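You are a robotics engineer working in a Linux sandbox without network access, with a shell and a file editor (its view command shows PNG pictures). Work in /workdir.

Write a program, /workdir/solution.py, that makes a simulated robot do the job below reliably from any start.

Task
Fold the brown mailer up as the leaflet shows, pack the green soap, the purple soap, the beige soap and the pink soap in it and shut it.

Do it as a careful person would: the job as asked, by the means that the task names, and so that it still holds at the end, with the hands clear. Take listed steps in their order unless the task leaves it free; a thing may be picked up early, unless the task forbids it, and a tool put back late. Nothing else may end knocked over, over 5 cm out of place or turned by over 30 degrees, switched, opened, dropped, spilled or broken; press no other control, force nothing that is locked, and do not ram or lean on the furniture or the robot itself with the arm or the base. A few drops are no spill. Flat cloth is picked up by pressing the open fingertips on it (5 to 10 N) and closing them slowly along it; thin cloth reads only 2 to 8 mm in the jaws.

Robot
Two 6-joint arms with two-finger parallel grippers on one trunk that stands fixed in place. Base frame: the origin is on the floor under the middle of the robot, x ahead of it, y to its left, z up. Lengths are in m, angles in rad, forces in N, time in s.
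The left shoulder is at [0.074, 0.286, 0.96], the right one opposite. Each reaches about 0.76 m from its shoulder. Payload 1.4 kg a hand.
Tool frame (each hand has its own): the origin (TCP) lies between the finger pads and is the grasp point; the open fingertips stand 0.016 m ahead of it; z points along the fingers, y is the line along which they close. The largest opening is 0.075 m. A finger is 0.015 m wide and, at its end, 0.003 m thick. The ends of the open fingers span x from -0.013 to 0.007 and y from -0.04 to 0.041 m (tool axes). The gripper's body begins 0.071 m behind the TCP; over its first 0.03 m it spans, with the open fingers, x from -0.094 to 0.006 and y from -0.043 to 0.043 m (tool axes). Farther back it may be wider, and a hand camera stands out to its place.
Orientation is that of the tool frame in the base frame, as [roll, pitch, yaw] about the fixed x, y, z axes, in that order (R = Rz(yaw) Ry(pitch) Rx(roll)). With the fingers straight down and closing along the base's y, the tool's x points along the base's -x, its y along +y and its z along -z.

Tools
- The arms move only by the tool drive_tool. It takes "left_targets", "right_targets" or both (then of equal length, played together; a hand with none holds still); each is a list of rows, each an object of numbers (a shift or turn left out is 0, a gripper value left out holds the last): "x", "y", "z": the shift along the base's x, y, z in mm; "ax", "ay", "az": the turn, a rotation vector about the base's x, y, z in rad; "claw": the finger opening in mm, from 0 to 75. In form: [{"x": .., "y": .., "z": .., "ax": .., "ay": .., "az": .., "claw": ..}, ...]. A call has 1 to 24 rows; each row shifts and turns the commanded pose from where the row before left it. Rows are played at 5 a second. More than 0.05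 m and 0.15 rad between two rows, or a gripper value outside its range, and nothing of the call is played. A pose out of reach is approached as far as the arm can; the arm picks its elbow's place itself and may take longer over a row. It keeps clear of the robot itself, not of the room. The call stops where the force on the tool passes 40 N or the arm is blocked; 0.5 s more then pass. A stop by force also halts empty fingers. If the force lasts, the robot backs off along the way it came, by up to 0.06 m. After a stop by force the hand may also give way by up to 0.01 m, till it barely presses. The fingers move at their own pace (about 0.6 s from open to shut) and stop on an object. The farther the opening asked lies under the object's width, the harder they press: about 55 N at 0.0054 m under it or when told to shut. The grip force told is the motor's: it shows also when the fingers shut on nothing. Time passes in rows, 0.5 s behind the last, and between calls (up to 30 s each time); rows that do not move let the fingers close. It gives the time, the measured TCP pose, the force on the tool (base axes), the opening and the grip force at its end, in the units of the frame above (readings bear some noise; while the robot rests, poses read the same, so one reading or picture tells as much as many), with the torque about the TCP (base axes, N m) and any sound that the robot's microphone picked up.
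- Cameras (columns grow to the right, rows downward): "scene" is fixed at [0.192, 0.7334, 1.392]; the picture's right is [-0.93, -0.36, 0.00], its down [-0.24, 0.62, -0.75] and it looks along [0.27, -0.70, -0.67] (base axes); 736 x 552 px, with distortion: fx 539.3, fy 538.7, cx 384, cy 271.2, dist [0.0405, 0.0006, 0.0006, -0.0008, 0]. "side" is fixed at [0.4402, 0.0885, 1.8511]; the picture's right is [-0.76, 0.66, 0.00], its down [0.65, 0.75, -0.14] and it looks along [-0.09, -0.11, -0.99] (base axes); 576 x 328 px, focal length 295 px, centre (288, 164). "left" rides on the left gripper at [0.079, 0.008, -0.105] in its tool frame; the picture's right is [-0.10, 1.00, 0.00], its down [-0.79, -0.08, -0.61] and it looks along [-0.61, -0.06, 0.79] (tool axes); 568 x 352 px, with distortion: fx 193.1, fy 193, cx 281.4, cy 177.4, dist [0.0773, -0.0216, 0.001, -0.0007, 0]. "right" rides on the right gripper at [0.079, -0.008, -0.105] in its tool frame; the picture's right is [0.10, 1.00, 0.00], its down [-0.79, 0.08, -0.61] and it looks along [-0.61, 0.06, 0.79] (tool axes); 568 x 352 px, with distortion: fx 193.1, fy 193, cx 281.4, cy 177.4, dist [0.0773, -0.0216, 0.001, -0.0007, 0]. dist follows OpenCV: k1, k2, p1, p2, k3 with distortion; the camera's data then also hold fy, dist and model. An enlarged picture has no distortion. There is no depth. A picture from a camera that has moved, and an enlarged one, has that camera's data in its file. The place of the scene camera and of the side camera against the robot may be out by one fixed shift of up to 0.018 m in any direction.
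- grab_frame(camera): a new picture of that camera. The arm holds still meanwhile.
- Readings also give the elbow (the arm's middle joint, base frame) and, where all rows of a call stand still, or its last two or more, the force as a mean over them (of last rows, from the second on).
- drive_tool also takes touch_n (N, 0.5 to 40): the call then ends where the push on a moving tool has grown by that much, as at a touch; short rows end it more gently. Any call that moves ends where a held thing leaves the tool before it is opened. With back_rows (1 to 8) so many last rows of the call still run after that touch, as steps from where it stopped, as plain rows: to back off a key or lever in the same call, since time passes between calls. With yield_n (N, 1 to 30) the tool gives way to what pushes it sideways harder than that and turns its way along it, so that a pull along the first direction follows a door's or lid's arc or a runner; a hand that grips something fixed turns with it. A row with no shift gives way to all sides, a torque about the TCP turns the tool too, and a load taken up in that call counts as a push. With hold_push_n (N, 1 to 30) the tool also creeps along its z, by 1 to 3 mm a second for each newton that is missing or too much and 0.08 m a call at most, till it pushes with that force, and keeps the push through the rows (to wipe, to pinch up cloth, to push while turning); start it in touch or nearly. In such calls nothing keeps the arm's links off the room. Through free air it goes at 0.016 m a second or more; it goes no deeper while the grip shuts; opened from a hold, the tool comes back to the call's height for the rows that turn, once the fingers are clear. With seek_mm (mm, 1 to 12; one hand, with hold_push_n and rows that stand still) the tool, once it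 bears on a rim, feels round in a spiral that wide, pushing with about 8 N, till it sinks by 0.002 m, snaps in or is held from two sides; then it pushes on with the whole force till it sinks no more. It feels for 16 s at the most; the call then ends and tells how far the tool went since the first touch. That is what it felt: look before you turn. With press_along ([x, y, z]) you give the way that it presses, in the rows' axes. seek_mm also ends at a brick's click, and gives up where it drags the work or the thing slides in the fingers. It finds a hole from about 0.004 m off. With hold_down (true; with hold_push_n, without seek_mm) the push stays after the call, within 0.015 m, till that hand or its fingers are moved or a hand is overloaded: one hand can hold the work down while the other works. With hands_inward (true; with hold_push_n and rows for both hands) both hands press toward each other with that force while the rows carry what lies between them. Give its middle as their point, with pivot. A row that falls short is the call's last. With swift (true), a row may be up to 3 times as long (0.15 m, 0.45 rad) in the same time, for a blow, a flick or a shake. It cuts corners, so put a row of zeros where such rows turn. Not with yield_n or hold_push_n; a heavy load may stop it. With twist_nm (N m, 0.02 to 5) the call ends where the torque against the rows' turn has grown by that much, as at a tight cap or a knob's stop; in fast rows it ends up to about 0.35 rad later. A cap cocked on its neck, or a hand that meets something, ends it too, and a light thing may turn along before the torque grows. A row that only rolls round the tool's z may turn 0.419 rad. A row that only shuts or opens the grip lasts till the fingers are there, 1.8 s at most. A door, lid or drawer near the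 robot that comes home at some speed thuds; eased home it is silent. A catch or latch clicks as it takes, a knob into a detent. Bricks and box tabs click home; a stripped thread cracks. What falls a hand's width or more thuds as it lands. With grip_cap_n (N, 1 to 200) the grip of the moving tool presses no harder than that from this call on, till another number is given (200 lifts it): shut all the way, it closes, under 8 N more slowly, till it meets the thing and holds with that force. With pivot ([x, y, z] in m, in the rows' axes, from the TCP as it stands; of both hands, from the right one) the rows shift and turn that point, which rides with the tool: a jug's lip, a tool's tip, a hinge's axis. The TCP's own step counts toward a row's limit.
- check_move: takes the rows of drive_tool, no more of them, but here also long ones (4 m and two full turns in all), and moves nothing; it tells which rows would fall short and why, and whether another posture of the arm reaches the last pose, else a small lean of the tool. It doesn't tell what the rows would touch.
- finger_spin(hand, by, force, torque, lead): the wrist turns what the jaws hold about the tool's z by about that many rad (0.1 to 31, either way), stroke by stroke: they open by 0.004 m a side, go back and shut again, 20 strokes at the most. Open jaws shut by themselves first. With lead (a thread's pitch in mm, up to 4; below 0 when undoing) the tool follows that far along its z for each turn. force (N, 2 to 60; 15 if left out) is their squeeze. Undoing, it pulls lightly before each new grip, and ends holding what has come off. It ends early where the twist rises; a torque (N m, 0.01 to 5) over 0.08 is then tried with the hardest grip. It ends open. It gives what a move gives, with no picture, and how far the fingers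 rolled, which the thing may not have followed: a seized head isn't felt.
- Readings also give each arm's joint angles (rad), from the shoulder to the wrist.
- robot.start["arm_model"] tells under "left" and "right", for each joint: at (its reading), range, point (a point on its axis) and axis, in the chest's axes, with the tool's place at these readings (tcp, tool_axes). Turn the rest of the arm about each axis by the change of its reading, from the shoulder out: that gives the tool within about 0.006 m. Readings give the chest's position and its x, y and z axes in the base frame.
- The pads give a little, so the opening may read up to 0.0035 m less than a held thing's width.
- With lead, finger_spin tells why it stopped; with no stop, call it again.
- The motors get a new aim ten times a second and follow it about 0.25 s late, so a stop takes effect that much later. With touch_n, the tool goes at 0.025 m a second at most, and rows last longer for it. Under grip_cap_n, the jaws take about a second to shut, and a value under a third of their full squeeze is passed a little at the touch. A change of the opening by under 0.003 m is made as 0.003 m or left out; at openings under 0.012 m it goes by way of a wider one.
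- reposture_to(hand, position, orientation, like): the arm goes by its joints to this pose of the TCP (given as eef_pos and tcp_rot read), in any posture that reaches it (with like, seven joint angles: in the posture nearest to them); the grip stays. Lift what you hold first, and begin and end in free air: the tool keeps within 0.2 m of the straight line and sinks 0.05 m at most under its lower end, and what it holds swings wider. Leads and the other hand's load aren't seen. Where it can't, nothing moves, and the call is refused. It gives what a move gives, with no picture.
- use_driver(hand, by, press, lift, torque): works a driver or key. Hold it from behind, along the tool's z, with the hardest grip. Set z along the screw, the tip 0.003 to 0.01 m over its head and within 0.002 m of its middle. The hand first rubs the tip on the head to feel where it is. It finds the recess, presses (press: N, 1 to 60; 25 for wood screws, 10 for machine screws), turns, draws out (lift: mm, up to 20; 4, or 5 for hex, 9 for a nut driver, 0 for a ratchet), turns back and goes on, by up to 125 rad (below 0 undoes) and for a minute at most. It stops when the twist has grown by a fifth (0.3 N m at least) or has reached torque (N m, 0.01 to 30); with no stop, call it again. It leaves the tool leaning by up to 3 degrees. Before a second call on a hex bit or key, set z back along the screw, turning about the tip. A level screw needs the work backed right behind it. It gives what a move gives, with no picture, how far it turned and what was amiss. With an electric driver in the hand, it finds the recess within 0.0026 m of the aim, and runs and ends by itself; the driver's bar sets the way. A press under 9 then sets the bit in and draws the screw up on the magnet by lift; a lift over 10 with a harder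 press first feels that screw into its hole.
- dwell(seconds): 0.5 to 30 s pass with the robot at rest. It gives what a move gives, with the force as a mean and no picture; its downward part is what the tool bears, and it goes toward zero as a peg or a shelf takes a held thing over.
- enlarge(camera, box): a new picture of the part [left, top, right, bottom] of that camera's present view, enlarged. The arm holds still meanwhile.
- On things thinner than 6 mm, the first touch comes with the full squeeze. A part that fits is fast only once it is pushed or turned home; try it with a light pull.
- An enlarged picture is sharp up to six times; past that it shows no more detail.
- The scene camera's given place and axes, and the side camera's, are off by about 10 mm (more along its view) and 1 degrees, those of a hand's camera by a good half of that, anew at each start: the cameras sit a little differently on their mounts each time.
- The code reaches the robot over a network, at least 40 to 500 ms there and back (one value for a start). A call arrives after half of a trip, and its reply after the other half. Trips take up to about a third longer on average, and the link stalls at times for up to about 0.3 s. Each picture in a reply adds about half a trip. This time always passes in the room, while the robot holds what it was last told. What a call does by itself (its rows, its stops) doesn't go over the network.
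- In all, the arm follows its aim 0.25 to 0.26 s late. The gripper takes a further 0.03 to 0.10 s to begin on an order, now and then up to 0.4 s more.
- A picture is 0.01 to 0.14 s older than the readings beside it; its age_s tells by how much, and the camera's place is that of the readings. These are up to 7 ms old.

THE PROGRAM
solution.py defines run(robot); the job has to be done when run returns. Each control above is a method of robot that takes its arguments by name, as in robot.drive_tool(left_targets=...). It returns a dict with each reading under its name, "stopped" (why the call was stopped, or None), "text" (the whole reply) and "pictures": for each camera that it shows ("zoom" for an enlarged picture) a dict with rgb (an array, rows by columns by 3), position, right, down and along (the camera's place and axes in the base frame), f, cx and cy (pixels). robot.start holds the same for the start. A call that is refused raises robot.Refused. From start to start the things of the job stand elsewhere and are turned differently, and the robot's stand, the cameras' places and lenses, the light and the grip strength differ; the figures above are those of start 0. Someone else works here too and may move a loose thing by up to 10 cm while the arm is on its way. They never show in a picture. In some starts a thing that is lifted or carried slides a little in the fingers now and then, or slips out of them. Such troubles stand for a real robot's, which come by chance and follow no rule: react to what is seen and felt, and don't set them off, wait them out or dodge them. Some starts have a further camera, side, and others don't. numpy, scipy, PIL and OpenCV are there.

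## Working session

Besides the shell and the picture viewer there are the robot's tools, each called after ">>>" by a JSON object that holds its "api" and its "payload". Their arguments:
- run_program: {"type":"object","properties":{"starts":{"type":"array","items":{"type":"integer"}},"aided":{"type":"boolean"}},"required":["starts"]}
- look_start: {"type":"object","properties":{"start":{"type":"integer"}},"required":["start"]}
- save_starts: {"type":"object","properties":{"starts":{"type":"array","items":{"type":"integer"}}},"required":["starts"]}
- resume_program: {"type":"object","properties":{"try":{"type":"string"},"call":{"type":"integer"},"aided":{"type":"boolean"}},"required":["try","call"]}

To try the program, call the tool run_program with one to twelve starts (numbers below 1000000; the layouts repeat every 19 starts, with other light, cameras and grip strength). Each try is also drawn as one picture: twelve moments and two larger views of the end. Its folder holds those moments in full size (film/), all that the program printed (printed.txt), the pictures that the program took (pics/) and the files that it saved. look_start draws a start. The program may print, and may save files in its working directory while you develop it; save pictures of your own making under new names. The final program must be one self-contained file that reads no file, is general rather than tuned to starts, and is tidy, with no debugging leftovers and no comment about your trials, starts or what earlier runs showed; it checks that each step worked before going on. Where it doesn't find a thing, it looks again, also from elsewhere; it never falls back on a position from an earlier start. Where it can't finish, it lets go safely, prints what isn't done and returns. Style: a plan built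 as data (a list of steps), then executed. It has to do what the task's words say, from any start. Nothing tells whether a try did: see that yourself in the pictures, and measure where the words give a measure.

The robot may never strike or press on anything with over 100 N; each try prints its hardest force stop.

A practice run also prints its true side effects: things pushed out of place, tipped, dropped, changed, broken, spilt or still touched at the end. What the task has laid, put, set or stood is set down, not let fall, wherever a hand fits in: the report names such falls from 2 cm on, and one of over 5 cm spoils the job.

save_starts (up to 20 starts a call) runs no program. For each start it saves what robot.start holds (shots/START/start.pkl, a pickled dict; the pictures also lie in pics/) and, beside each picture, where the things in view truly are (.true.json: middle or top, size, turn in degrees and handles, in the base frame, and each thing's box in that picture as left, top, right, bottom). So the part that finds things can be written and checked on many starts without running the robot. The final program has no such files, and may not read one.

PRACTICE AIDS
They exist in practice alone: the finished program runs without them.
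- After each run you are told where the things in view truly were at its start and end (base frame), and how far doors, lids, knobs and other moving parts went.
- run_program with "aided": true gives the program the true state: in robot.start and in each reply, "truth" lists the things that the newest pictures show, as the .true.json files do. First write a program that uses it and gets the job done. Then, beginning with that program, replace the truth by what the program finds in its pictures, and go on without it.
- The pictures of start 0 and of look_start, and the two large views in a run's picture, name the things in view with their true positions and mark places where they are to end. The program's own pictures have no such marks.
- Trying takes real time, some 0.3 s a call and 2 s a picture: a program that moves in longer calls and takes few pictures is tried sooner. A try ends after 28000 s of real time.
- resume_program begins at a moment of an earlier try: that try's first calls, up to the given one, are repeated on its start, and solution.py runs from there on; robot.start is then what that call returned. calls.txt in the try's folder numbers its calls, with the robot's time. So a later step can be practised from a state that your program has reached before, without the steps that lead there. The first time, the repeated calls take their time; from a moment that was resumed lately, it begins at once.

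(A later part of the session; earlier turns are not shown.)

>>> {"api": "run_program", "payload": {"starts": [45,60,52,58,51,44,53,56,38,40,43,46], "aided": true}}

```text
start 45: the program ran to its end; ended at 2184 s after 1072 calls; force stops 0; side effects: none; picture: runs/089_start45/film.png
truly, at the start (base frame, m): brown mailer middle [0.285, 0.258, 0.741], turned -103.0 degrees; green soap middle [0.457, -0.007, 0.754], turned 168.0 degrees; brown mailer inside top [0.289, 0.257, 0.742], turned -103.0 degrees; purple soap middle [0.38, 0.003, 0.754], turned 171.0 degrees; beige soap middle [0.448, -0.079, 0.754], turned 174.0 degrees; pink soap middle [0.371, -0.069, 0.754], turned 177.0 degrees; brown mailer back wall middle [0.366, 0.24, 0.741], turned to -0.0 degrees (shut 90.0, open 0.0); brown mailer front wall middle [0.205, 0.277, 0.741], turned to 0.0 degrees (shut 90.0, open 0.0); brown mailer right outer wall middle [0.26, 0.148, 0.741], turned to -0.0 degrees (shut 90.0, open 0.0); brown mailer right back ear middle [0.34, 0.134, 0.741], turned to 0.0 degrees (shut 90.0, open 0.0); brown mailer left outer wall middle [0.311, 0.369, 0.741], turned to -0.0 degrees (shut 90.0, open 0.0); brown mailer left back ear middle [0.389, 0.346, 0.741], turned to 0.0 degrees (shut 90.0, open 0.0); brown mailer right wall top middle [0.254, 0.119, 0.741], turned to 0.0 degrees (shut 90.0, open 0.0); brown mailer right front ear middle [0.182, 0.17, 0.741], turned to -0.0 degrees (shut 90.0, open 0.0); brown mailer lid middle [0.445, 0.222, 0.741], turned to -0.0 degrees (shut 90.0, open 0.0); brown mailer left wall top middle [0.317, 0.397, 0.741], turned to 0.0 degrees (shut 90.0, open 0.0)
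truly, at the end (base frame, m): brown mailer middle [0.436, 0.161, 0.741], turned -18.0 degrees; green soap middle [0.41, 0.196, 0.752], turned 161.0 degrees; brown mailer inside top [0.438, 0.165, 0.742], turned -18.0 degrees; purple soap middle [0.469, 0.172, 0.752], turned -20.0 degrees; beige soap middle [0.399, 0.154, 0.752], turned 162.0 degrees; pink soap middle [0.457, 0.127, 0.752], turned -17.0 degrees; brown mailer left back ear middle [0.366, 0.217, 0.766], turned to 89.5 degrees (shut 90.0, open 0.0); brown mailer left wall top middle [0.356, 0.187, 0.794], turned to 84.2 degrees (shut 90.0, open 0.0); brown mailer left outer wall middle [0.353, 0.188, 0.768], turned to 89.5 degrees (shut 90.0, open 0.0); brown mailer left lid wing middle [0.363, 0.185, 0.772], turned to 88.8 degrees (shut 90.0, open 0.0); brown mailer left inner wall middle [0.359, 0.186, 0.769], turned to 94.9 degrees (shut 90.0, open 0.0); brown mailer back wall middle [0.454, 0.214, 0.768], turned to 90.8 degrees (shut 90.0, open 0.0); brown mailer lid middle [0.437, 0.161, 0.792], turned to 91.5 degrees (shut 90.0, open 0.0); brown mailer left front ear middle [0.346, 0.157, 0.766], turned to 89.5 degrees (shut 90.0, open 0.0); pink face cloth middle [0.56, 0.744, 0.758], its own corners [[0.535, 0.761, 0.743], [0.434, 0.736, 0.745], [0.474, 0.719, 0.763], [0.63, 0.666, 0.743]], 36% lying open; brown mailer right back ear middle [0.526, 0.164, 0.766], turned to 89.5 degrees (shut 90.0, open 0.0)
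truly, parts that move: brown mailer back wall turns from 90 (shut) to 0 (open) degrees: -0 at the start, -0 to 91.9 on the way, 90.8 at the end; brown mailer front wall turns from 90 (shut) to 0 (open) degrees: 0 at the start, 0 to 145.8 on the way, 89.5 at the end; brown mailer right outer wall turns from 90 (shut) to 0 (open) degrees: -0 at the start, -0 to 90.6 on the way, 89.5 at the end; brown mailer right back ear turns from 90 (shut) to 0 (open) degrees: 0 at the start, 0 to 144.5 on the way, 89.5 at the end; brown mailer left outer wall turns from 90 (shut) to 0 (open) degrees: -0 at the start, -0 to 90.5 on the way, 89.5 at the end; brown mailer left back ear turns from 90 (shut) to 0 (open) degrees: 0 at the start, 0 to 148 on the way, 89.5 at the end; brown mailer right wall top turns from 90 (shut) to 0 (open) degrees: 0 at the start, 0 to 99.6 on the way, 83.9 at the end; brown mailer right front ear turns from 90 (shut) to 0 (open) degrees: -0 at the start, -23.7 to 145.7 on the way, 89.5 at the end
OK t2184 real4201  0 1pb 2cpppb 3 4pb 5t 6cb 7b 8cb 9cb 10ci 11rcs 12i 13r 14ct 15t 16t 17t 18cb 19cb 20t 21cs 22t

start 60: the program ran to its end; ended at 2408 s after 1182 calls; force stops 0; side effects: none; picture: runs/089_start60/film.png
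truly, at the start (base frame, m): brown mailer middle [0.464, 0.264, 0.741], turned -112.0 degrees; green soap middle [0.506, -0.086, 0.754], turned 122.0 degrees; brown mailer inside top [0.468, 0.262, 0.742], turned -112.0 degrees; purple soap middle [0.46, -0.022, 0.754], turned 125.0 degrees; beige soap middle [0.448, -0.128, 0.754], turned 128.0 degrees; pink soap middle [0.402, -0.065, 0.754], turned 131.0 degrees; brown mailer front wall middle [0.388, 0.294, 0.741], turned to 0.0 degrees (shut 90.0, open 0.0); brown mailer right front ear middle [0.349, 0.192, 0.741], turned to -0.0 degrees (shut 90.0, open 0.0); brown mailer right outer wall middle [0.422, 0.158, 0.741], turned to -0.0 degrees (shut 90.0, open 0.0); brown mailer left front ear middle [0.429, 0.394, 0.741], turned to -0.0 degrees (shut 90.0, open 0.0); brown mailer right wall top middle [0.412, 0.131, 0.741], turned to 0.0 degrees (shut 90.0, open 0.0); brown mailer left outer wall middle [0.506, 0.369, 0.741], turned to -0.0 degrees (shut 90.0, open 0.0); brown mailer right inner wall middle [0.401, 0.104, 0.741], turned to 0.0 degrees (shut 90.0, open 0.0); brown mailer back wall middle [0.541, 0.233, 0.741], turned to -0.0 degrees (shut 90.0, open 0.0); brown mailer left wall top middle [0.516, 0.396, 0.741], turned to 0.0 degrees (shut 90.0, open 0.0); brown mailer right back ear middle [0.499, 0.133, 0.741], turned to 0.0 degrees (shut 90.0, open 0.0)
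truly, at the end (base frame, m): brown mailer middle [0.404, 0.135, 0.741], turned -70.0 degrees; green soap middle [0.419, 0.176, 0.752], turned 112.0 degrees; brown mailer inside top [0.407, 0.137, 0.742], turned -70.0 degrees; purple soap middle [0.435, 0.115, 0.752], turned 108.0 degrees; beige soap middle [0.375, 0.164, 0.752], turned 110.0 degrees; pink soap middle [0.39, 0.101, 0.752], turned 110.0 degrees; brown mailer left wall top middle [0.375, 0.215, 0.794], turned to 86.0 degrees (shut 90.0, open 0.0); brown mailer left outer wall middle [0.374, 0.217, 0.768], turned to 89.5 degrees (shut 90.0, open 0.0); brown mailer left back ear middle [0.404, 0.225, 0.766], turned to 89.5 degrees (shut 90.0, open 0.0); brown mailer left inner wall middle [0.376, 0.212, 0.768], turned to 93.2 degrees (shut 90.0, open 0.0); brown mailer left lid wing middle [0.377, 0.208, 0.772], turned to 88.8 degrees (shut 90.0, open 0.0); brown mailer left front ear middle [0.345, 0.204, 0.766], turned to 89.5 degrees (shut 90.0, open 0.0); brown mailer lid middle [0.404, 0.136, 0.792], turned to 91.5 degrees (shut 90.0, open 0.0); brown mailer back wall middle [0.456, 0.155, 0.768], turned to 90.8 degrees (shut 90.0, open 0.0); brown mailer tuck flap middle [0.353, 0.117, 0.766], turned to 88.0 degrees (shut 90.0, open 0.0); brown mailer front wall middle [0.351, 0.116, 0.767], turned to 89.6 degrees (shut 90.0, open 0.0)
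truly, parts that move: brown mailer front wall turns from 90 (shut) to 0 (open) degrees: 0 at the start, 0 to 146 on the way, 89.6 at the end; brown mailer right front ear turns from 90 (shut) to 0 (open) degrees: -0 at the start, -24.1 to 142.5 on the way, 89.5 at the end; brown mailer right outer wall turns from 90 (shut) to 0 (open) degrees: -0 at the start, -0 to 90.5 on the way, 89.5 at the end; brown mailer left front ear turns from 90 (shut) to 0 (open) degrees: -0 at the start, -23.8 to 146.3 on the way, 89.5 at the end; brown mailer right wall top turns from 90 (shut) to 0 (open) degrees: 0 at the start, -0.3 to 101.3 on the way, 83.1 at the end; brown mailer left outer wall turns from 90 (shut) to 0 (open) degrees: -0 at the start, -0 to 90.5 on the way, 89.5 at the end; brown mailer right inner wall turns from 90 (shut) to 0 (open) degrees: 0 at the start, -0.2 to 107.9 on the way, 96.3 at the end; brown mailer back wall turns from 90 (shut) to 0 (open) degrees: -0 at the start, -0.1 to 91.2 on the way, 90.8 at the end
OK t2408 real4637  0 1pbb 2 3pb 4pcb 5ch 6b 7b 8ccb!cbcb!c!cb 9cb 10ci 11cr 12i 13r 14ct 15t 16t 17t 18b 19cb 20t 21s 22t

start 52: the program ran to its end; ended at 2201 s after 1102 calls; force stops 1, the hardest at 40 N; side effects: none; picture: runs/089_start52/film.png
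truly, at the start (base frame, m): brown mailer middle [0.382, 0.208, 0.741], turned -12.0 degrees; green soap middle [0.376, -0.126, 0.754], turned 112.0 degrees; brown mailer inside top [0.383, 0.212, 0.742], turned -12.0 degrees; purple soap middle [0.341, -0.056, 0.754], turned 115.0 degrees; beige soap middle [0.311, -0.158, 0.754], turned 118.0 degrees; pink soap middle [0.276, -0.088, 0.754], turned 121.0 degrees; green soap tray middle [0.326, -0.107, 0.745], turned 116.0 degrees; brown mailer front wall middle [0.364, 0.128, 0.741], turned to 0.0 degrees (shut 90.0, open 0.0); brown mailer left outer wall middle [0.271, 0.233, 0.741], turned to -0.0 degrees (shut 90.0, open 0.0); brown mailer left front ear middle [0.258, 0.152, 0.741], turned to -0.0 degrees (shut 90.0, open 0.0); brown mailer back wall middle [0.399, 0.289, 0.741], turned to -0.0 degrees (shut 90.0, open 0.0); brown mailer left wall top middle [0.242, 0.239, 0.741], turned to 0.0 degrees (shut 90.0, open 0.0); brown mailer left back ear middle [0.293, 0.311, 0.741], turned to 0.0 degrees (shut 90.0, open 0.0); brown mailer left inner wall middle [0.215, 0.245, 0.741], turned to 0.0 degrees (shut 90.0, open 0.0); brown mailer right outer wall middle [0.493, 0.184, 0.741], turned to -0.0 degrees (shut 90.0, open 0.0); brown mailer right front ear middle [0.471, 0.106, 0.741], turned to -0.0 degrees (shut 90.0, open 0.0)
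truly, at the end (base frame, m): brown mailer middle [0.438, 0.098, 0.741], turned -41.0 degrees; green soap middle [0.423, 0.139, 0.752], turned 137.0 degrees; brown mailer inside top [0.441, 0.101, 0.742], turned -41.0 degrees; purple soap middle [0.474, 0.098, 0.752], turned -44.0 degrees; beige soap middle [0.39, 0.101, 0.752], turned -42.0 degrees; pink soap middle [0.441, 0.062, 0.752], turned -42.0 degrees; brown mailer left back ear middle [0.395, 0.177, 0.766], turned to 89.5 degrees (shut 90.0, open 0.0); brown mailer left wall top middle [0.375, 0.154, 0.794], turned to 83.7 degrees (shut 90.0, open 0.0); brown mailer left outer wall middle [0.373, 0.156, 0.768], turned to 89.5 degrees (shut 90.0, open 0.0); brown mailer left inner wall middle [0.377, 0.152, 0.769], turned to 95.4 degrees (shut 90.0, open 0.0); brown mailer left lid wing middle [0.38, 0.149, 0.772], turned to 88.8 degrees (shut 90.0, open 0.0); brown mailer left front ear middle [0.354, 0.13, 0.766], turned to 89.5 degrees (shut 90.0, open 0.0); pink face cloth middle [0.61, 0.694, 0.758], its own corners [[0.585, 0.71, 0.743], [0.484, 0.686, 0.745], [0.524, 0.669, 0.763], [0.68, 0.616, 0.743]], 36% lying open; brown mailer back wall middle [0.475, 0.14, 0.768], turned to 90.8 degrees (shut 90.0, open 0.0); green soap tray middle [0.327, -0.107, 0.745], turned 117.0 degrees; brown mailer lid middle [0.438, 0.098, 0.792], turned to 91.5 degrees (shut 90.0, open 0.0)
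truly, parts that move: brown mailer front wall turns from 90 (shut) to 0 (open) degrees: 0 at the start, 0 to 143.6 on the way, 89.5 at the end; brown mailer left outer wall turns from 90 (shut) to 0 (open) degrees: -0 at the start, -0 to 90.5 on the way, 89.5 at the end; brown mailer left front ear turns from 90 (shut) to 0 (open) degrees: -0 at the start, -16.8 to 141.6 on the way, 89.5 at the end; brown mailer back wall turns from 90 (shut) to 0 (open) degrees: -0 at the start, -0 to 91.2 on the way, 90.8 at the end; brown mailer left wall top turns from 90 (shut) to 0 (open) degrees: 0 at the start, 0 to 101.3 on the way, 83.7 at the end; brown mailer left back ear turns from 90 (shut) to 0 (open) degrees: 0 at the start, 0 to 144.2 on the way, 89.5 at the end; brown mailer left inner wall turns from 90 (shut) to 0 (open) degrees: 0 at the start, 0 to 105.6 on the way, 95.4 at the end; brown mailer right outer wall turns from 90 (shut) to 0 (open) degrees: -0 at the start, -0 to 90.5 on the way, 89.5 at the end
OK t2201 real4427  0 1ppbb 2 3cppb 4ppb 5ht 6b 7b 8cb 9cb 10ci 11r 12i 13r 14ct 15tt 16t!!!t 17t 18b 19b!b 20t 21s 22t

start 58: the program ran to its end; ended at 1844 s after 989 calls; force stops 1, the hardest at 57 N; side effects: none; picture: runs/089_start58/film.png
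truly, at the start (base frame, m): brown mailer middle [0.437, 0.117, 0.741], turned -19.0 degrees; green soap middle [0.524, -0.123, 0.754], turned -177.0 degrees; brown mailer inside top [0.439, 0.121, 0.742], turned -19.0 degrees; purple soap middle [0.447, -0.133, 0.754], turned -174.0 degrees; beige soap middle [0.533, -0.194, 0.754], turned -171.0 degrees; pink soap middle [0.456, -0.204, 0.754], turned -168.0 degrees; green soap tray middle [0.49, -0.163, 0.745], turned -173.0 degrees; brown mailer left front ear middle [0.308, 0.077, 0.741], turned to -0.0 degrees (shut 90.0, open 0.0); brown mailer left inner wall middle [0.276, 0.174, 0.741], turned to 0.0 degrees (shut 90.0, open 0.0); brown mailer left wall top middle [0.303, 0.164, 0.741], turned to 0.0 degrees (shut 90.0, open 0.0); brown mailer left outer wall middle [0.33, 0.155, 0.741], turned to -0.0 degrees (shut 90.0, open 0.0); brown mailer front wall middle [0.41, 0.04, 0.741], turned to 0.0 degrees (shut 90.0, open 0.0); brown mailer right front ear middle [0.513, 0.005, 0.741], turned to -0.0 degrees (shut 90.0, open 0.0); brown mailer left back ear middle [0.362, 0.23, 0.741], turned to 0.0 degrees (shut 90.0, open 0.0); brown mailer back wall middle [0.465, 0.195, 0.741], turned to -0.0 degrees (shut 90.0, open 0.0); brown mailer right outer wall middle [0.545, 0.08, 0.741], turned to -0.0 degrees (shut 90.0, open 0.0)
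truly, at the end (base frame, m): brown mailer middle [0.435, 0.087, 0.741], turned -40.0 degrees; green soap middle [0.425, 0.128, 0.752], turned 138.0 degrees; brown mailer inside top [0.437, 0.091, 0.742], turned -40.0 degrees; purple soap middle [0.473, 0.084, 0.752], turned 140.0 degrees; beige soap middle [0.394, 0.086, 0.752], turned 139.0 degrees; pink soap middle [0.443, 0.046, 0.752], turned -39.0 degrees; brown mailer left back ear middle [0.39, 0.165, 0.766], turned to 89.5 degrees (shut 90.0, open 0.0); brown mailer left wall top middle [0.37, 0.141, 0.794], turned to 83.5 degrees (shut 90.0, open 0.0); brown mailer left outer wall middle [0.368, 0.143, 0.768], turned to 89.5 degrees (shut 90.0, open 0.0); brown mailer left inner wall middle [0.372, 0.139, 0.769], turned to 96.1 degrees (shut 90.0, open 0.0); brown mailer left lid wing middle [0.375, 0.137, 0.772], turned to 89.5 degrees (shut 90.0, open 0.0); green soap tray middle [0.49, -0.163, 0.745], turned -173.0 degrees; brown mailer left front ear middle [0.35, 0.117, 0.766], turned to 89.5 degrees (shut 90.0, open 0.0); brown mailer back wall middle [0.471, 0.131, 0.768], turned to 90.8 degrees (shut 90.0, open 0.0); brown mailer lid middle [0.435, 0.088, 0.792], turned to 91.5 degrees (shut 90.0, open 0.0); pink face cloth middle [0.66, 0.694, 0.758], its own corners [[0.635, 0.71, 0.743], [0.534, 0.686, 0.745], [0.574, 0.669, 0.763], [0.73, 0.616, 0.743]], 36% lying open
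truly, parts that move: brown mailer left front ear turns from 90 (shut) to 0 (open) degrees: -0 at the start, -25.6 to 145.7 on the way, 89.5 at the end; brown mailer left inner wall turns from 90 (shut) to 0 (open) degrees: 0 at the start, 0 to 109.2 on the way, 96.1 at the end; brown mailer left wall top turns from 90 (shut) to 0 (open) degrees: 0 at the start, 0 to 101.3 on the way, 83.5 at the end; brown mailer left outer wall turns from 90 (shut) to 0 (open) degrees: -0 at the start, -0.1 to 90.5 on the way, 89.5 at the end; brown mailer front wall turns from 90 (shut) to 0 (open) degrees: 0 at the start, 0 to 146.6 on the way, 89.6 at the end; brown mailer right front ear turns from 90 (shut) to 0 (open) degrees: -0 at the start, -25.9 to 149.3 on the way, 89.5 at the end; brown mailer left back ear turns from 90 (shut) to 0 (open) degrees: 0 at the start, 0 to 145.5 on the way, 89.5 at the end; brown mailer back wall turns from 90 (shut) to 0 (open) degrees: -0 at the start, -0 to 92 on the way, 90.8 at the end
OK t1844 real3794  0 1ppb 2 3cpb 4pb!b 5tt 6b 7b 8cb 9cbb 10i 11r 12i 13r 14ct 15t 16t 17t 18cb 19b 20t 21cs 22t

start 51: the program ran to its end; ended at 1565 s after 868 calls; force stops 0; side effects: none; picture: runs/089_start51/film.png
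truly, at the start (base frame, m): brown mailer middle [0.482, 0.268, 0.741], turned -96.0 degrees; green soap middle [0.527, -0.05, 0.754], turned -55.0 degrees; brown mailer inside top [0.486, 0.268, 0.742], turned -96.0 degrees; purple soap middle [0.577, -0.11, 0.754], turned -52.0 degrees; beige soap middle [0.583, -0.004, 0.754], turned -49.0 degrees; pink soap middle [0.633, -0.064, 0.754], turned -46.0 degrees; brown mailer front wall middle [0.401, 0.277, 0.741], turned to 0.0 degrees (shut 90.0, open 0.0); brown mailer right front ear middle [0.39, 0.169, 0.741], turned to -0.0 degrees (shut 90.0, open 0.0); brown mailer right outer wall middle [0.47, 0.156, 0.741], turned to -0.0 degrees (shut 90.0, open 0.0); brown mailer left front ear middle [0.414, 0.385, 0.741], turned to -0.0 degrees (shut 90.0, open 0.0); brown mailer right wall top middle [0.467, 0.127, 0.741], turned to 0.0 degrees (shut 90.0, open 0.0); brown mailer right inner wall middle [0.463, 0.098, 0.741], turned to 0.0 degrees (shut 90.0, open 0.0); brown mailer left outer wall middle [0.495, 0.381, 0.741], turned to -0.0 degrees (shut 90.0, open 0.0); brown mailer back wall middle [0.565, 0.259, 0.741], turned to -0.0 degrees (shut 90.0, open 0.0); brown mailer left wall top middle [0.498, 0.41, 0.741], turned to 0.0 degrees (shut 90.0, open 0.0); brown mailer right back ear middle [0.551, 0.151, 0.741], turned to 0.0 degrees (shut 90.0, open 0.0)
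truly, at the end (base frame, m): brown mailer middle [0.456, 0.16, 0.775], turned -93.0 degrees; green soap middle [0.527, -0.05, 0.754], turned -55.0 degrees; brown mailer inside top [0.46, 0.16, 0.773], turned -93.0 degrees; purple soap middle [0.577, -0.11, 0.754], turned -52.0 degrees; beige soap middle [0.583, -0.004, 0.754], turned -49.0 degrees; pink soap middle [0.633, -0.064, 0.754], turned -46.0 degrees; brown mailer left inner wall middle [0.5, 0.302, 0.825], turned to -0.0 degrees (shut 90.0, open 0.0); brown mailer left wall top middle [0.487, 0.283, 0.808], turned to -0.0 degrees (shut 90.0, open 0.0); brown mailer left front ear middle [0.448, 0.247, 0.818], turned to 84.7 degrees (shut 90.0, open 0.0); brown mailer left outer wall middle [0.473, 0.264, 0.79], turned to 47.8 degrees (shut 90.0, open 0.0); brown mailer front wall middle [0.423, 0.162, 0.831], turned to 82.8 degrees (shut 90.0, open 0.0); brown mailer left back ear middle [0.527, 0.242, 0.769], turned to 87.0 degrees (shut 90.0, open 0.0); brown mailer left lid wing middle [0.614, 0.249, 0.755], turned to 0.5 degrees (shut 90.0, open 0.0); brown mailer back wall middle [0.527, 0.157, 0.744], turned to 43.9 degrees (shut 90.0, open 0.0); brown mailer right front ear middle [0.44, 0.076, 0.818], turned to 88.5 degrees (shut 90.0, open 0.0)
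truly, parts that move: brown mailer front wall turns from 90 (shut) to 0 (open) degrees: 0 at the start, 0 to 147.3 on the way, 82.8 at the end; brown mailer right front ear turns from 90 (shut) to 0 (open) degrees: -0 at the start, -27.7 to 151.6 on the way, 88.5 at the end; brown mailer right outer wall turns from 90 (shut) to 0 (open) degrees: -0 at the start, -0 to 90.5 on the way, 50.3 at the end; brown mailer left front ear turns from 90 (shut) to 0 (open) degrees: -0 at the start, -27.7 to 149.2 on the way, 84.7 at the end; brown mailer right wall top turns from 90 (shut) to 0 (open) degrees: 0 at the start, 0 to 62.1 on the way, 33.1 at the end; brown mailer right inner wall turns from 90 (shut) to 0 (open) degrees: 0 at the start, 0 to 125.1 on the way, 69.2 at the end; brown mailer left outer wall turns from 90 (shut) to 0 (open) degrees: -0 at the start, -0 to 89.3 on the way, 47.8 at the end; brown mailer back wall turns from 90 (shut) to 0 (open) degrees: -0 at the start, -0.2 to 89.7 on the way, 43.9 at the end
FAIL t1565 real3209  0 1ppb 2cb 3pb 4pb 5ch 6b 7b!cb 8cb 9b 10ci 11rrrr!

start 44: the program ran to its end; ended at 2148 s after 1094 calls; force stops 1, the hardest at 45 N; side effects: none; picture: runs/089_start44/film.png
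truly, at the start (base frame, m): brown mailer middle [0.479, 0.381, 0.741], turned -87.0 degrees; green soap middle [0.525, -0.14, 0.754], turned 38.0 degrees; brown mailer inside top [0.483, 0.381, 0.743], turned -87.0 degrees; purple soap middle [0.582, -0.087, 0.754], turned 41.0 degrees; beige soap middle [0.476, -0.087, 0.754], turned 44.0 degrees; pink soap middle [0.533, -0.034, 0.754], turned 47.0 degrees; brown mailer right front ear middle [0.403, 0.268, 0.741], turned to -0.0 degrees (shut 90.0, open 0.0); brown mailer right inner wall middle [0.486, 0.21, 0.741], turned to 0.0 degrees (shut 90.0, open 0.0); brown mailer right wall top middle [0.485, 0.238, 0.741], turned to 0.0 degrees (shut 90.0, open 0.0); brown mailer right outer wall middle [0.484, 0.267, 0.741], turned to -0.0 degrees (shut 90.0, open 0.0); brown mailer front wall middle [0.397, 0.377, 0.741], turned to 0.0 degrees (shut 90.0, open 0.0); brown mailer right back ear middle [0.565, 0.275, 0.741], turned to -0.0 degrees (shut 90.0, open 0.0); brown mailer back wall middle [0.561, 0.384, 0.741], turned to -0.0 degrees (shut 90.0, open 0.0); brown mailer left front ear middle [0.393, 0.486, 0.741], turned to -0.0 degrees (shut 90.0, open 0.0); brown mailer left outer wall middle [0.474, 0.494, 0.741], turned to -0.0 degrees (shut 90.0, open 0.0); brown mailer right lid wing middle [0.648, 0.291, 0.741], turned to -0.0 degrees (shut 90.0, open 0.0)
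truly, at the end (base frame, m): brown mailer middle [0.481, 0.125, 0.741], turned -51.0 degrees; green soap middle [0.478, 0.166, 0.752], turned 127.0 degrees; purple soap middle [0.518, 0.118, 0.752], turned 125.0 degrees; beige soap middle [0.441, 0.136, 0.752], turned 127.0 degrees; pink soap middle [0.481, 0.082, 0.752], turned -51.0 degrees; brown mailer left wall top middle [0.429, 0.191, 0.794], turned to 84.6 degrees (shut 90.0, open 0.0); brown mailer left back ear middle [0.453, 0.21, 0.766], turned to 89.5 degrees (shut 90.0, open 0.0); brown mailer left outer wall middle [0.427, 0.193, 0.768], turned to 89.5 degrees (shut 90.0, open 0.0); brown mailer left inner wall middle [0.431, 0.188, 0.769], turned to 94.6 degrees (shut 90.0, open 0.0); brown mailer left lid wing middle [0.433, 0.185, 0.772], turned to 89.1 degrees (shut 90.0, open 0.0); brown mailer left front ear middle [0.404, 0.171, 0.766], turned to 89.5 degrees (shut 90.0, open 0.0); brown mailer back wall middle [0.525, 0.159, 0.768], turned to 90.8 degrees (shut 90.0, open 0.0); brown mailer lid middle [0.482, 0.125, 0.792], turned to 91.5 degrees (shut 90.0, open 0.0); brown mailer tuck flap middle [0.439, 0.091, 0.766], turned to 88.0 degrees (shut 90.0, open 0.0); brown mailer front wall middle [0.437, 0.089, 0.767], turned to 89.4 degrees (shut 90.0, open 0.0)
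truly, parts that move: brown mailer right front ear turns from 90 (shut) to 0 (open) degrees: -0 at the start, -22.7 to 132.3 on the way, 89.5 at the end; brown mailer right inner wall turns from 90 (shut) to 0 (open) degrees: 0 at the start, 0 to 106.8 on the way, 95.5 at the end; brown mailer right wall top turns from 90 (shut) to 0 (open) degrees: 0 at the start, 0 to 99.8 on the way, 83.7 at the end; brown mailer right outer wall turns from 90 (shut) to 0 (open) degrees: -0 at the start, -0 to 90.5 on the way, 89.5 at the end; brown mailer front wall turns from 90 (shut) to 0 (open) degrees: 0 at the start, 0 to 145.4 on the way, 89.4 at the end; brown mailer right back ear turns from 90 (shut) to 0 (open) degrees: -0 at the start, -0 to 145.7 on the way, 89.5 at the end; brown mailer back wall turns from 90 (shut) to 0 (open) degrees: -0 at the start, -0 to 91.3 on the way, 90.8 at the end; brown mailer left front ear turns from 90 (shut) to 0 (open) degrees: -0 at the start, -22.4 to 149.4 on the way, 89.5 at the end
OK t2148 real4204  0 1pp!ppcpbb 2 3cb 4b 5ct 6cb 7b 8b 9cb 10ci 11r 12i 13r 14t 15ct 16t 17tct 18b 19cb 20t 21cs 22t

start 53: the program ran to its end; ended at 1808 s after 966 calls; force stops 0; side effects: none; picture: runs/089_start53/film.png
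truly, at the start (base frame, m): brown mailer middle [0.487, 0.257, 0.741], turned -115.0 degrees; green soap middle [0.554, -0.213, 0.754], turned 86.0 degrees; brown mailer inside top [0.491, 0.256, 0.742], turned -115.0 degrees; purple soap middle [0.552, -0.135, 0.754], turned 89.0 degrees; beige soap middle [0.482, -0.215, 0.754], turned 92.0 degrees; pink soap middle [0.48, -0.137, 0.754], turned 95.0 degrees; brown mailer right front ear middle [0.368, 0.192, 0.741], turned to -0.0 degrees (shut 90.0, open 0.0); brown mailer right inner wall middle [0.416, 0.102, 0.741], turned to 0.0 degrees (shut 90.0, open 0.0); brown mailer right wall top middle [0.428, 0.128, 0.741], turned to 0.0 degrees (shut 90.0, open 0.0); brown mailer right outer wall middle [0.44, 0.154, 0.741], turned to -0.0 degrees (shut 90.0, open 0.0); brown mailer front wall middle [0.413, 0.291, 0.741], turned to 0.0 degrees (shut 90.0, open 0.0); brown mailer right back ear middle [0.516, 0.125, 0.741], turned to 0.0 degrees (shut 90.0, open 0.0); brown mailer back wall middle [0.563, 0.223, 0.741], turned to -0.0 degrees (shut 90.0, open 0.0); brown mailer right lid wing middle [0.598, 0.101, 0.741], turned to 0.0 degrees (shut 90.0, open 0.0)
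truly, at the end (base frame, m): brown mailer middle [0.456, 0.084, 0.741], turned -48.0 degrees; green soap middle [0.451, 0.126, 0.752], turned 133.0 degrees; purple soap middle [0.495, 0.076, 0.752], turned 132.0 degrees; beige soap middle [0.416, 0.094, 0.752], turned 132.0 degrees; pink soap middle [0.458, 0.042, 0.752], turned 132.0 degrees; brown mailer left wall top middle [0.399, 0.147, 0.794], turned to 86.1 degrees (shut 90.0, open 0.0); brown mailer left back ear middle [0.422, 0.168, 0.766], turned to 89.5 degrees (shut 90.0, open 0.0); brown mailer left outer wall middle [0.397, 0.149, 0.768], turned to 89.5 degrees (shut 90.0, open 0.0); brown mailer left inner wall middle [0.401, 0.145, 0.768], turned to 93.1 degrees (shut 90.0, open 0.0); brown mailer left lid wing middle [0.404, 0.142, 0.772], turned to 88.8 degrees (shut 90.0, open 0.0); brown mailer left front ear middle [0.376, 0.126, 0.766], turned to 89.5 degrees (shut 90.0, open 0.0); green soap tray middle [0.517, -0.175, 0.745], turned 91.0 degrees; brown mailer back wall middle [0.497, 0.122, 0.768], turned to 90.8 degrees (shut 90.0, open 0.0); brown mailer lid middle [0.456, 0.085, 0.792], turned to 91.5 degrees (shut 90.0, open 0.0)
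truly, parts that move: brown mailer right front ear turns from 90 (shut) to 0 (open) degrees: -0 at the start, -27.7 to 147.9 on the way, 89.5 at the end; brown mailer right inner wall turns from 90 (shut) to 0 (open) degrees: 0 at the start, 0 to 99.7 on the way, 93.4 at the end; brown mailer right wall top turns from 90 (shut) to 0 (open) degrees: 0 at the start, 0 to 100.1 on the way, 85.8 at the end; brown mailer right outer wall turns from 90 (shut) to 0 (open) degrees: -0 at the start, -0 to 91 on the way, 89.5 at the end; brown mailer front wall turns from 90 (shut) to 0 (open) degrees: 0 at the start, 0 to 147.8 on the way, 89.4 at the end; brown mailer right back ear turns from 90 (shut) to 0 (open) degrees: 0 at the start, 0 to 147.4 on the way, 89.5 at the end; brown mailer back wall turns from 90 (shut) to 0 (open) degrees: -0 at the start, -0 to 91.2 on the way, 90.8 at the end; brown mailer right lid wing turns from 90 (shut) to 0 (open) degrees: 0 at the start, 0 to 150.6 on the way, 89.1 at the end
OK t1808 real3833  0 1pppb 2cb 3 4pb 5ch 6b 7b 8b 9cb 10ci 11r 12i 13r 14t! 15ct 16t 17t 18cb 19b 20t 21cs 22t

start 56: the program ran to its end; ended at 2838 s after 1435 calls; force stops 0; side effects: none; picture: runs/089_start56/film.png
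truly, at the start (base frame, m): brown mailer middle [0.42, 0.261, 0.741], turned -108.0 degrees; green soap middle [0.527, -0.079, 0.754], turned -14.0 degrees; brown mailer inside top [0.424, 0.26, 0.742], turned -108.0 degrees; purple soap middle [0.604, -0.092, 0.754], turned -11.0 degrees; beige soap middle [0.539, -0.008, 0.754], turned -8.0 degrees; pink soap middle [0.616, -0.021, 0.754], turned -5.0 degrees; brown mailer front wall middle [0.342, 0.286, 0.741], turned to 0.0 degrees (shut 90.0, open 0.0); brown mailer right front ear middle [0.31, 0.182, 0.741], turned to -0.0 degrees (shut 90.0, open 0.0); brown mailer right outer wall middle [0.385, 0.153, 0.741], turned to -0.0 degrees (shut 90.0, open 0.0); brown mailer right wall top middle [0.377, 0.125, 0.741], turned to 0.0 degrees (shut 90.0, open 0.0); brown mailer right inner wall middle [0.368, 0.098, 0.741], turned to 0.0 degrees (shut 90.0, open 0.0); brown mailer left front ear middle [0.376, 0.389, 0.741], turned to -0.0 degrees (shut 90.0, open 0.0); brown mailer back wall middle [0.499, 0.236, 0.741], turned to -0.0 degrees (shut 90.0, open 0.0); brown mailer right back ear middle [0.464, 0.133, 0.741], turned to 0.0 degrees (shut 90.0, open 0.0); brown mailer left outer wall middle [0.455, 0.369, 0.741], turned to -0.0 degrees (shut 90.0, open 0.0); brown mailer left wall top middle [0.464, 0.397, 0.741], turned to 0.0 degrees (shut 90.0, open 0.0)
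truly, at the end (base frame, m): brown mailer middle [0.408, 0.101, 0.741], turned -35.0 degrees; green soap middle [0.396, 0.141, 0.752], turned -36.0 degrees; purple soap middle [0.448, 0.102, 0.752], turned -36.0 degrees; beige soap middle [0.371, 0.1, 0.752], turned -36.0 degrees; pink soap middle [0.423, 0.06, 0.752], turned 144.0 degrees; brown mailer left back ear middle [0.357, 0.175, 0.766], turned to 89.5 degrees (shut 90.0, open 0.0); brown mailer left wall top middle [0.339, 0.149, 0.794], turned to 91.2 degrees (shut 90.0, open 0.0); brown mailer left outer wall middle [0.337, 0.151, 0.768], turned to 89.5 degrees (shut 90.0, open 0.0); brown mailer left inner wall middle [0.342, 0.147, 0.768], turned to 88.0 degrees (shut 90.0, open 0.0); brown mailer left lid wing middle [0.345, 0.145, 0.772], turned to 91.0 degrees (shut 90.0, open 0.0); brown mailer back wall middle [0.441, 0.146, 0.768], turned to 90.8 degrees (shut 90.0, open 0.0); brown mailer left front ear middle [0.321, 0.123, 0.766], turned to 89.5 degrees (shut 90.0, open 0.0); brown mailer lid middle [0.409, 0.101, 0.792], turned to 91.5 degrees (shut 90.0, open 0.0)
truly, parts that move: brown mailer front wall turns from 90 (shut) to 0 (open) degrees: 0 at the start, 0 to 148.4 on the way, 89.6 at the end; brown mailer right front ear turns from 90 (shut) to 0 (open) degrees: -0 at the start, -29 to 145.6 on the way, 89.5 at the end; brown mailer right outer wall turns from 90 (shut) to 0 (open) degrees: -0 at the start, -0 to 90.5 on the way, 89.5 at the end; brown mailer right wall top turns from 90 (shut) to 0 (open) degrees: 0 at the start, 0 to 100.6 on the way, 87.8 at the end; brown mailer right inner wall turns from 90 (shut) to 0 (open) degrees: 0 at the start, -0.1 to 97.7 on the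 way, 91.4 at the end; brown mailer left front ear turns from 90 (shut) to 0 (open) degrees: -0 at the start, -28.5 to 147.8 on the way, 89.5 at the end; brown mailer back wall turns from 90 (shut) to 0 (open) degrees: -0 at the start, -42.8 to 91.2 on the way, 90.8 at the end; brown mailer right back ear turns from 90 (shut) to 0 (open) degrees: 0 at the start, 0 to 147.6 on the way, 89.5 at the end
OK t2838 real5631  0 1pb 2cb 3pb 4pb 5h!h!cht 6b 7b 8bbcb 9cb 10cici 11r 12i 13r 14ct 15tt 16tt 17ctt 18cb 19b 20tt 21cs 22t

start 38: the program ran to its end; ended at 2438 s after 1112 calls; force stops 0; side effects: none; picture: runs/089_start38/film.png
truly, at the start (base frame, m): brown mailer middle [0.339, 0.204, 0.741], turned -64.0 degrees; green soap middle [0.52, -0.239, 0.754], turned 100.0 degrees; brown mailer inside top [0.342, 0.206, 0.742], turned -64.0 degrees; purple soap middle [0.5, -0.164, 0.754], turned 103.0 degrees; beige soap middle [0.45, -0.258, 0.754], turned 106.0 degrees; pink soap middle [0.43, -0.182, 0.754], turned 109.0 degrees; brown mailer right front ear middle [0.314, 0.071, 0.741], turned to -0.0 degrees (shut 90.0, open 0.0); brown mailer front wall middle [0.265, 0.168, 0.741], turned to 0.0 degrees (shut 90.0, open 0.0); brown mailer right outer wall middle [0.388, 0.102, 0.741], turned to -0.0 degrees (shut 90.0, open 0.0); brown mailer right wall top middle [0.401, 0.076, 0.741], turned to 0.0 degrees (shut 90.0, open 0.0); brown mailer right inner wall middle [0.414, 0.05, 0.741], turned to 0.0 degrees (shut 90.0, open 0.0); brown mailer right back ear middle [0.459, 0.142, 0.741], turned to 0.0 degrees (shut 90.0, open 0.0); brown mailer back wall middle [0.413, 0.24, 0.741], turned to -0.0 degrees (shut 90.0,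 open 0.0); brown mailer left front ear middle [0.218, 0.266, 0.741], turned to -0.0 degrees (shut 90.0, open 0.0); brown mailer left outer wall middle [0.289, 0.306, 0.741], turned to -0.0 degrees (shut 90.0, open 0.0); brown mailer left wall top middle [0.276, 0.332, 0.741], turned to 0.0 degrees (shut 90.0, open 0.0)
truly, at the end (base frame, m): brown mailer middle [0.414, 0.068, 0.741], turned -31.0 degrees; green soap middle [0.397, 0.109, 0.752], turned 152.0 degrees; brown mailer inside top [0.416, 0.072, 0.742], turned -31.0 degrees; purple soap middle [0.454, 0.075, 0.752], turned 150.0 degrees; beige soap middle [0.379, 0.068, 0.752], turned 149.0 degrees; pink soap middle [0.431, 0.029, 0.752], turned 149.0 degrees; green soap tray middle [0.475, -0.211, 0.745], turned 105.0 degrees; brown mailer left back ear middle [0.358, 0.139, 0.766], turned to 89.5 degrees (shut 90.0, open 0.0); pink face cloth middle [0.61, 0.644, 0.758], its own corners [[0.585, 0.661, 0.743], [0.484, 0.636, 0.745], [0.524, 0.619, 0.763], [0.68, 0.566, 0.743]], 36% lying open; brown mailer left wall top middle [0.341, 0.112, 0.794], turned to 83.2 degrees (shut 90.0, open 0.0); brown mailer left outer wall middle [0.339, 0.113, 0.768], turned to 89.5 degrees (shut 90.0, open 0.0); brown mailer left inner wall middle [0.344, 0.11, 0.769], turned to 96.2 degrees (shut 90.0, open 0.0); brown mailer left lid wing middle [0.349, 0.107, 0.772], turned to 95.5 degrees (shut 90.0, open 0.0); brown mailer back wall middle [0.442, 0.116, 0.768], turned to 90.8 degrees (shut 90.0, open 0.0); brown mailer left front ear middle [0.325, 0.084, 0.766], turned to 89.5 degrees (shut 90.0, open 0.0); brown mailer lid middle [0.414, 0.069, 0.792], turned to 91.5 degrees (shut 90.0, open 0.0)
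truly, parts that move: brown mailer right front ear turns from 90 (shut) to 0 (open) degrees: -0 at the start, -24.1 to 149 on the way, 89.5 at the end; brown mailer front wall turns from 90 (shut) to 0 (open) degrees: 0 at the start, 0 to 145.9 on the way, 89.5 at the end; brown mailer right outer wall turns from 90 (shut) to 0 (open) degrees: -0 at the start, -0 to 90.6 on the way, 89.5 at the end; brown mailer right wall top turns from 90 (shut) to 0 (open) degrees: 0 at the start, 0 to 100.5 on the way, 87.6 at the end; brown mailer right inner wall turns from 90 (shut) to 0 (open) degrees: 0 at the start, 0 to 109.8 on the way, 91.7 at the end; brown mailer right back ear turns from 90 (shut) to 0 (open) degrees: 0 at the start, 0 to 143.4 on the way, 89.5 at the end; brown mailer back wall turns from 90 (shut) to 0 (open) degrees: -0 at the start, -0.1 to 91.1 on the way, 90.8 at the end; brown mailer left front ear turns from 90 (shut) to 0 (open) degrees: -0 at the start, -23.8 to 152 on the way, 89.5 at the end
OK t2438 real4979  0 1ppb 2cb 3pb 4pb 5chh 6b 7b!b 8cb 9cb 10ci 11rs 12i 13r 14ct 15t 16t 17t 18cb 19b 20tt 21cs 22t

start 40: the program ran to its end; ended at 1773 s after 962 calls; force stops 0; side effects: none; picture: runs/089_start40/film.png
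truly, at the start (base frame, m): brown mailer middle [0.356, 0.137, 0.741], turned -114.0 degrees; green soap middle [0.367, -0.236, 0.754], turned -153.0 degrees; brown mailer inside top [0.359, 0.136, 0.742], turned -114.0 degrees; purple soap middle [0.301, -0.276, 0.754], turned -150.0 degrees; beige soap middle [0.405, -0.297, 0.754], turned -147.0 degrees; pink soap middle [0.338, -0.338, 0.754], turned -144.0 degrees; brown mailer right wall top middle [0.298, 0.007, 0.741], turned to 0.0 degrees (shut 90.0, open 0.0); brown mailer right outer wall middle [0.31, 0.034, 0.741], turned to -0.0 degrees (shut 90.0, open 0.0); brown mailer right front ear middle [0.237, 0.071, 0.741], turned to -0.0 degrees (shut 90.0, open 0.0); brown mailer right inner wall middle [0.286, -0.019, 0.741], turned to 0.0 degrees (shut 90.0, open 0.0); brown mailer right back ear middle [0.386, 0.005, 0.741], turned to 0.0 degrees (shut 90.0, open 0.0); brown mailer front wall middle [0.281, 0.171, 0.741], turned to 0.0 degrees (shut 90.0, open 0.0); brown mailer back wall middle [0.431, 0.104, 0.741], turned to -0.0 degrees (shut 90.0, open 0.0); green soap tray middle [0.353, -0.287, 0.745], turned -148.0 degrees; brown mailer right lid wing middle [0.468, -0.018, 0.741], turned to 0.0 degrees (shut 90.0, open 0.0); brown mailer lid middle [0.505, 0.071, 0.741], turned to -0.0 degrees (shut 90.0, open 0.0)
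truly, at the end (base frame, m): brown mailer middle [0.428, 0.093, 0.741], turned -33.0 degrees; green soap middle [0.416, 0.133, 0.752], turned -34.0 degrees; brown mailer inside top [0.431, 0.097, 0.742], turned -33.0 degrees; purple soap middle [0.476, 0.104, 0.752], turned -34.0 degrees; beige soap middle [0.392, 0.094, 0.752], turned -34.0 degrees; pink soap middle [0.454, 0.07, 0.752], turned -33.0 degrees; green soap tray middle [0.353, -0.287, 0.745], turned -148.0 degrees; pink face cloth middle [0.61, 0.594, 0.758], its own corners [[0.585, 0.61, 0.743], [0.484, 0.586, 0.745], [0.524, 0.569, 0.763], [0.68, 0.516, 0.743]], 36% lying open; brown mailer left back ear middle [0.375, 0.166, 0.766], turned to 89.5 degrees (shut 90.0, open 0.0); brown mailer left wall top middle [0.358, 0.139, 0.794], turned to 85.9 degrees (shut 90.0, open 0.0); brown mailer left outer wall middle [0.355, 0.141, 0.768], turned to 89.5 degrees (shut 90.0, open 0.0); brown mailer left inner wall middle [0.36, 0.138, 0.768], turned to 93.3 degrees (shut 90.0, open 0.0); brown mailer left lid wing middle [0.363, 0.136, 0.772], turned to 88.8 degrees (shut 90.0, open 0.0); brown mailer back wall middle [0.459, 0.14, 0.768], turned to 90.8 degrees (shut 90.0, open 0.0); brown mailer left front ear middle [0.34, 0.113, 0.766], turned to 89.5 degrees (shut 90.0, open 0.0); brown mailer lid middle [0.429, 0.094, 0.792], turned to 91.5 degrees (shut 90.0, open 0.0)
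truly, parts that move: brown mailer right wall top turns from 90 (shut) to 0 (open) degrees: 0 at the start, 0 to 100.8 on the way, 83.4 at the end; brown mailer right outer wall turns from 90 (shut) to 0 (open) degrees: -0 at the start, -0 to 90.5 on the way, 89.5 at the end; brown mailer right front ear turns from 90 (shut) to 0 (open) degrees: -0 at the start, -14 to 147.1 on the way, 89.5 at the end; brown mailer right inner wall turns from 90 (shut) to 0 (open) degrees: 0 at the start, 0 to 107.1 on the way, 95.8 at the end; brown mailer right back ear turns from 90 (shut) to 0 (open) degrees: 0 at the start, 0 to 145.7 on the way, 89.5 at the end; brown mailer front wall turns from 90 (shut) to 0 (open) degrees: 0 at the start, 0 to 142.6 on the way, 89.4 at the end; brown mailer back wall turns from 90 (shut) to 0 (open) degrees: -0 at the start, -0.5 to 91.2 on the way, 90.8 at the end; brown mailer right lid wing turns from 90 (shut) to 0 (open) degrees: 0 at the start, 0 to 149.3 on the way, 88.8 at the end
OK t1773 real3734  0 1ppb 2 3pb 4pb 5hct 6b 7b 8b 9cb 10ci 11r 12i 13r 14ct 15t 16t 17t 18cb 19b 20t 21cs 22t

start 43: the program ran to its end; ended at 2323 s after 1082 calls; force stops 1, the hardest at 40 N; side effects: none; picture: runs/089_start43/film.png
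truly, at the start (base frame, m): brown mailer middle [0.437, 0.179, 0.741], turned -96.0 degrees; green soap middle [0.427, -0.162, 0.754], turned -24.0 degrees; brown mailer inside top [0.441, 0.179, 0.742], turned -96.0 degrees; purple soap middle [0.5, -0.188, 0.754], turned -21.0 degrees; beige soap middle [0.451, -0.094, 0.754], turned -18.0 degrees; pink soap middle [0.524, -0.12, 0.754], turned -15.0 degrees; brown mailer right front ear middle [0.346, 0.079, 0.741], turned to -0.0 degrees (shut 90.0, open 0.0); green soap tray middle [0.475, -0.141, 0.745], turned -20.0 degrees; brown mailer front wall middle [0.355, 0.187, 0.741], turned to 0.0 degrees (shut 90.0, open 0.0); brown mailer right inner wall middle [0.421, 0.009, 0.741], turned to 0.0 degrees (shut 90.0, open 0.0); brown mailer right outer wall middle [0.426, 0.066, 0.741], turned to -0.0 degrees (shut 90.0, open 0.0); brown mailer right wall top middle [0.423, 0.037, 0.741], turned to 0.0 degrees (shut 90.0, open 0.0); brown mailer left front ear middle [0.367, 0.295, 0.741], turned to -0.0 degrees (shut 90.0, open 0.0); brown mailer right back ear middle [0.507, 0.063, 0.741], turned to 0.0 degrees (shut 90.0, open 0.0); brown mailer back wall middle [0.519, 0.171, 0.741], turned to -0.0 degrees (shut 90.0, open 0.0); brown mailer left outer wall middle [0.448, 0.292, 0.741], turned to -0.0 degrees (shut 90.0, open 0.0)
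truly, at the end (base frame, m): brown mailer middle [0.432, 0.105, 0.741], turned -43.0 degrees; green soap middle [0.423, 0.147, 0.752], turned -42.0 degrees; brown mailer inside top [0.434, 0.108, 0.742], turned -43.0 degrees; purple soap middle [0.471, 0.104, 0.752], turned -41.0 degrees; beige soap middle [0.391, 0.113, 0.752], turned -44.0 degrees; pink soap middle [0.434, 0.063, 0.752], turned -42.0 degrees; brown mailer left back ear middle [0.391, 0.186, 0.766], turned to 89.5 degrees (shut 90.0, open 0.0); brown mailer left wall top middle [0.369, 0.163, 0.794], turned to 83.9 degrees (shut 90.0, open 0.0); brown mailer left outer wall middle [0.367, 0.164, 0.768], turned to 89.5 degrees (shut 90.0, open 0.0); brown mailer left inner wall middle [0.372, 0.16, 0.769], turned to 95.3 degrees (shut 90.0, open 0.0); brown mailer left lid wing middle [0.375, 0.157, 0.772], turned to 91.1 degrees (shut 90.0, open 0.0); brown mailer left front ear middle [0.348, 0.139, 0.766], turned to 89.5 degrees (shut 90.0, open 0.0); brown mailer back wall middle [0.469, 0.147, 0.768], turned to 90.8 degrees (shut 90.0, open 0.0); brown mailer lid middle [0.432, 0.106, 0.792], turned to 91.5 degrees (shut 90.0, open 0.0); green soap tray middle [0.475, -0.141, 0.745], turned -19.0 degrees
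truly, parts that move: brown mailer right front ear turns from 90 (shut) to 0 (open) degrees: -0 at the start, -24.1 to 146.3 on the way, 89.5 at the end; brown mailer front wall turns from 90 (shut) to 0 (open) degrees: 0 at the start, 0 to 146 on the way, 89.4 at the end; brown mailer right inner wall turns from 90 (shut) to 0 (open) degrees: 0 at the start, 0 to 108.4 on the way, 95.2 at the end; brown mailer right outer wall turns from 90 (shut) to 0 (open) degrees: -0 at the start, -0 to 90.6 on the way, 89.5 at the end; brown mailer right wall top turns from 90 (shut) to 0 (open) degrees: 0 at the start, 0 to 100.5 on the way, 84 at the end; brown mailer left front ear turns from 90 (shut) to 0 (open) degrees: -0 at the start, -23.8 to 146.8 on the way, 89.5 at the end; brown mailer right back ear turns from 90 (shut) to 0 (open) degrees: 0 at the start, 0 to 143.8 on the way, 89.5 at the end; brown mailer back wall turns from 90 (shut) to 0 (open) degrees: -0 at the start, -0 to 91.5 on the way, 90.8 at the end
OK t2322 real4584  0 1pppb!b 2 3pb 4pb 5ch 6b 7b 8cb 9cb 10cii 11rs 12i 13r 14ct 15t 16t 17t 18cb 19b 20t 21cs 22t

start 46: the program ran to its end; ended at 1928 s after 1036 calls; force stops 0; side effects: none; picture: runs/089_start46/film.png
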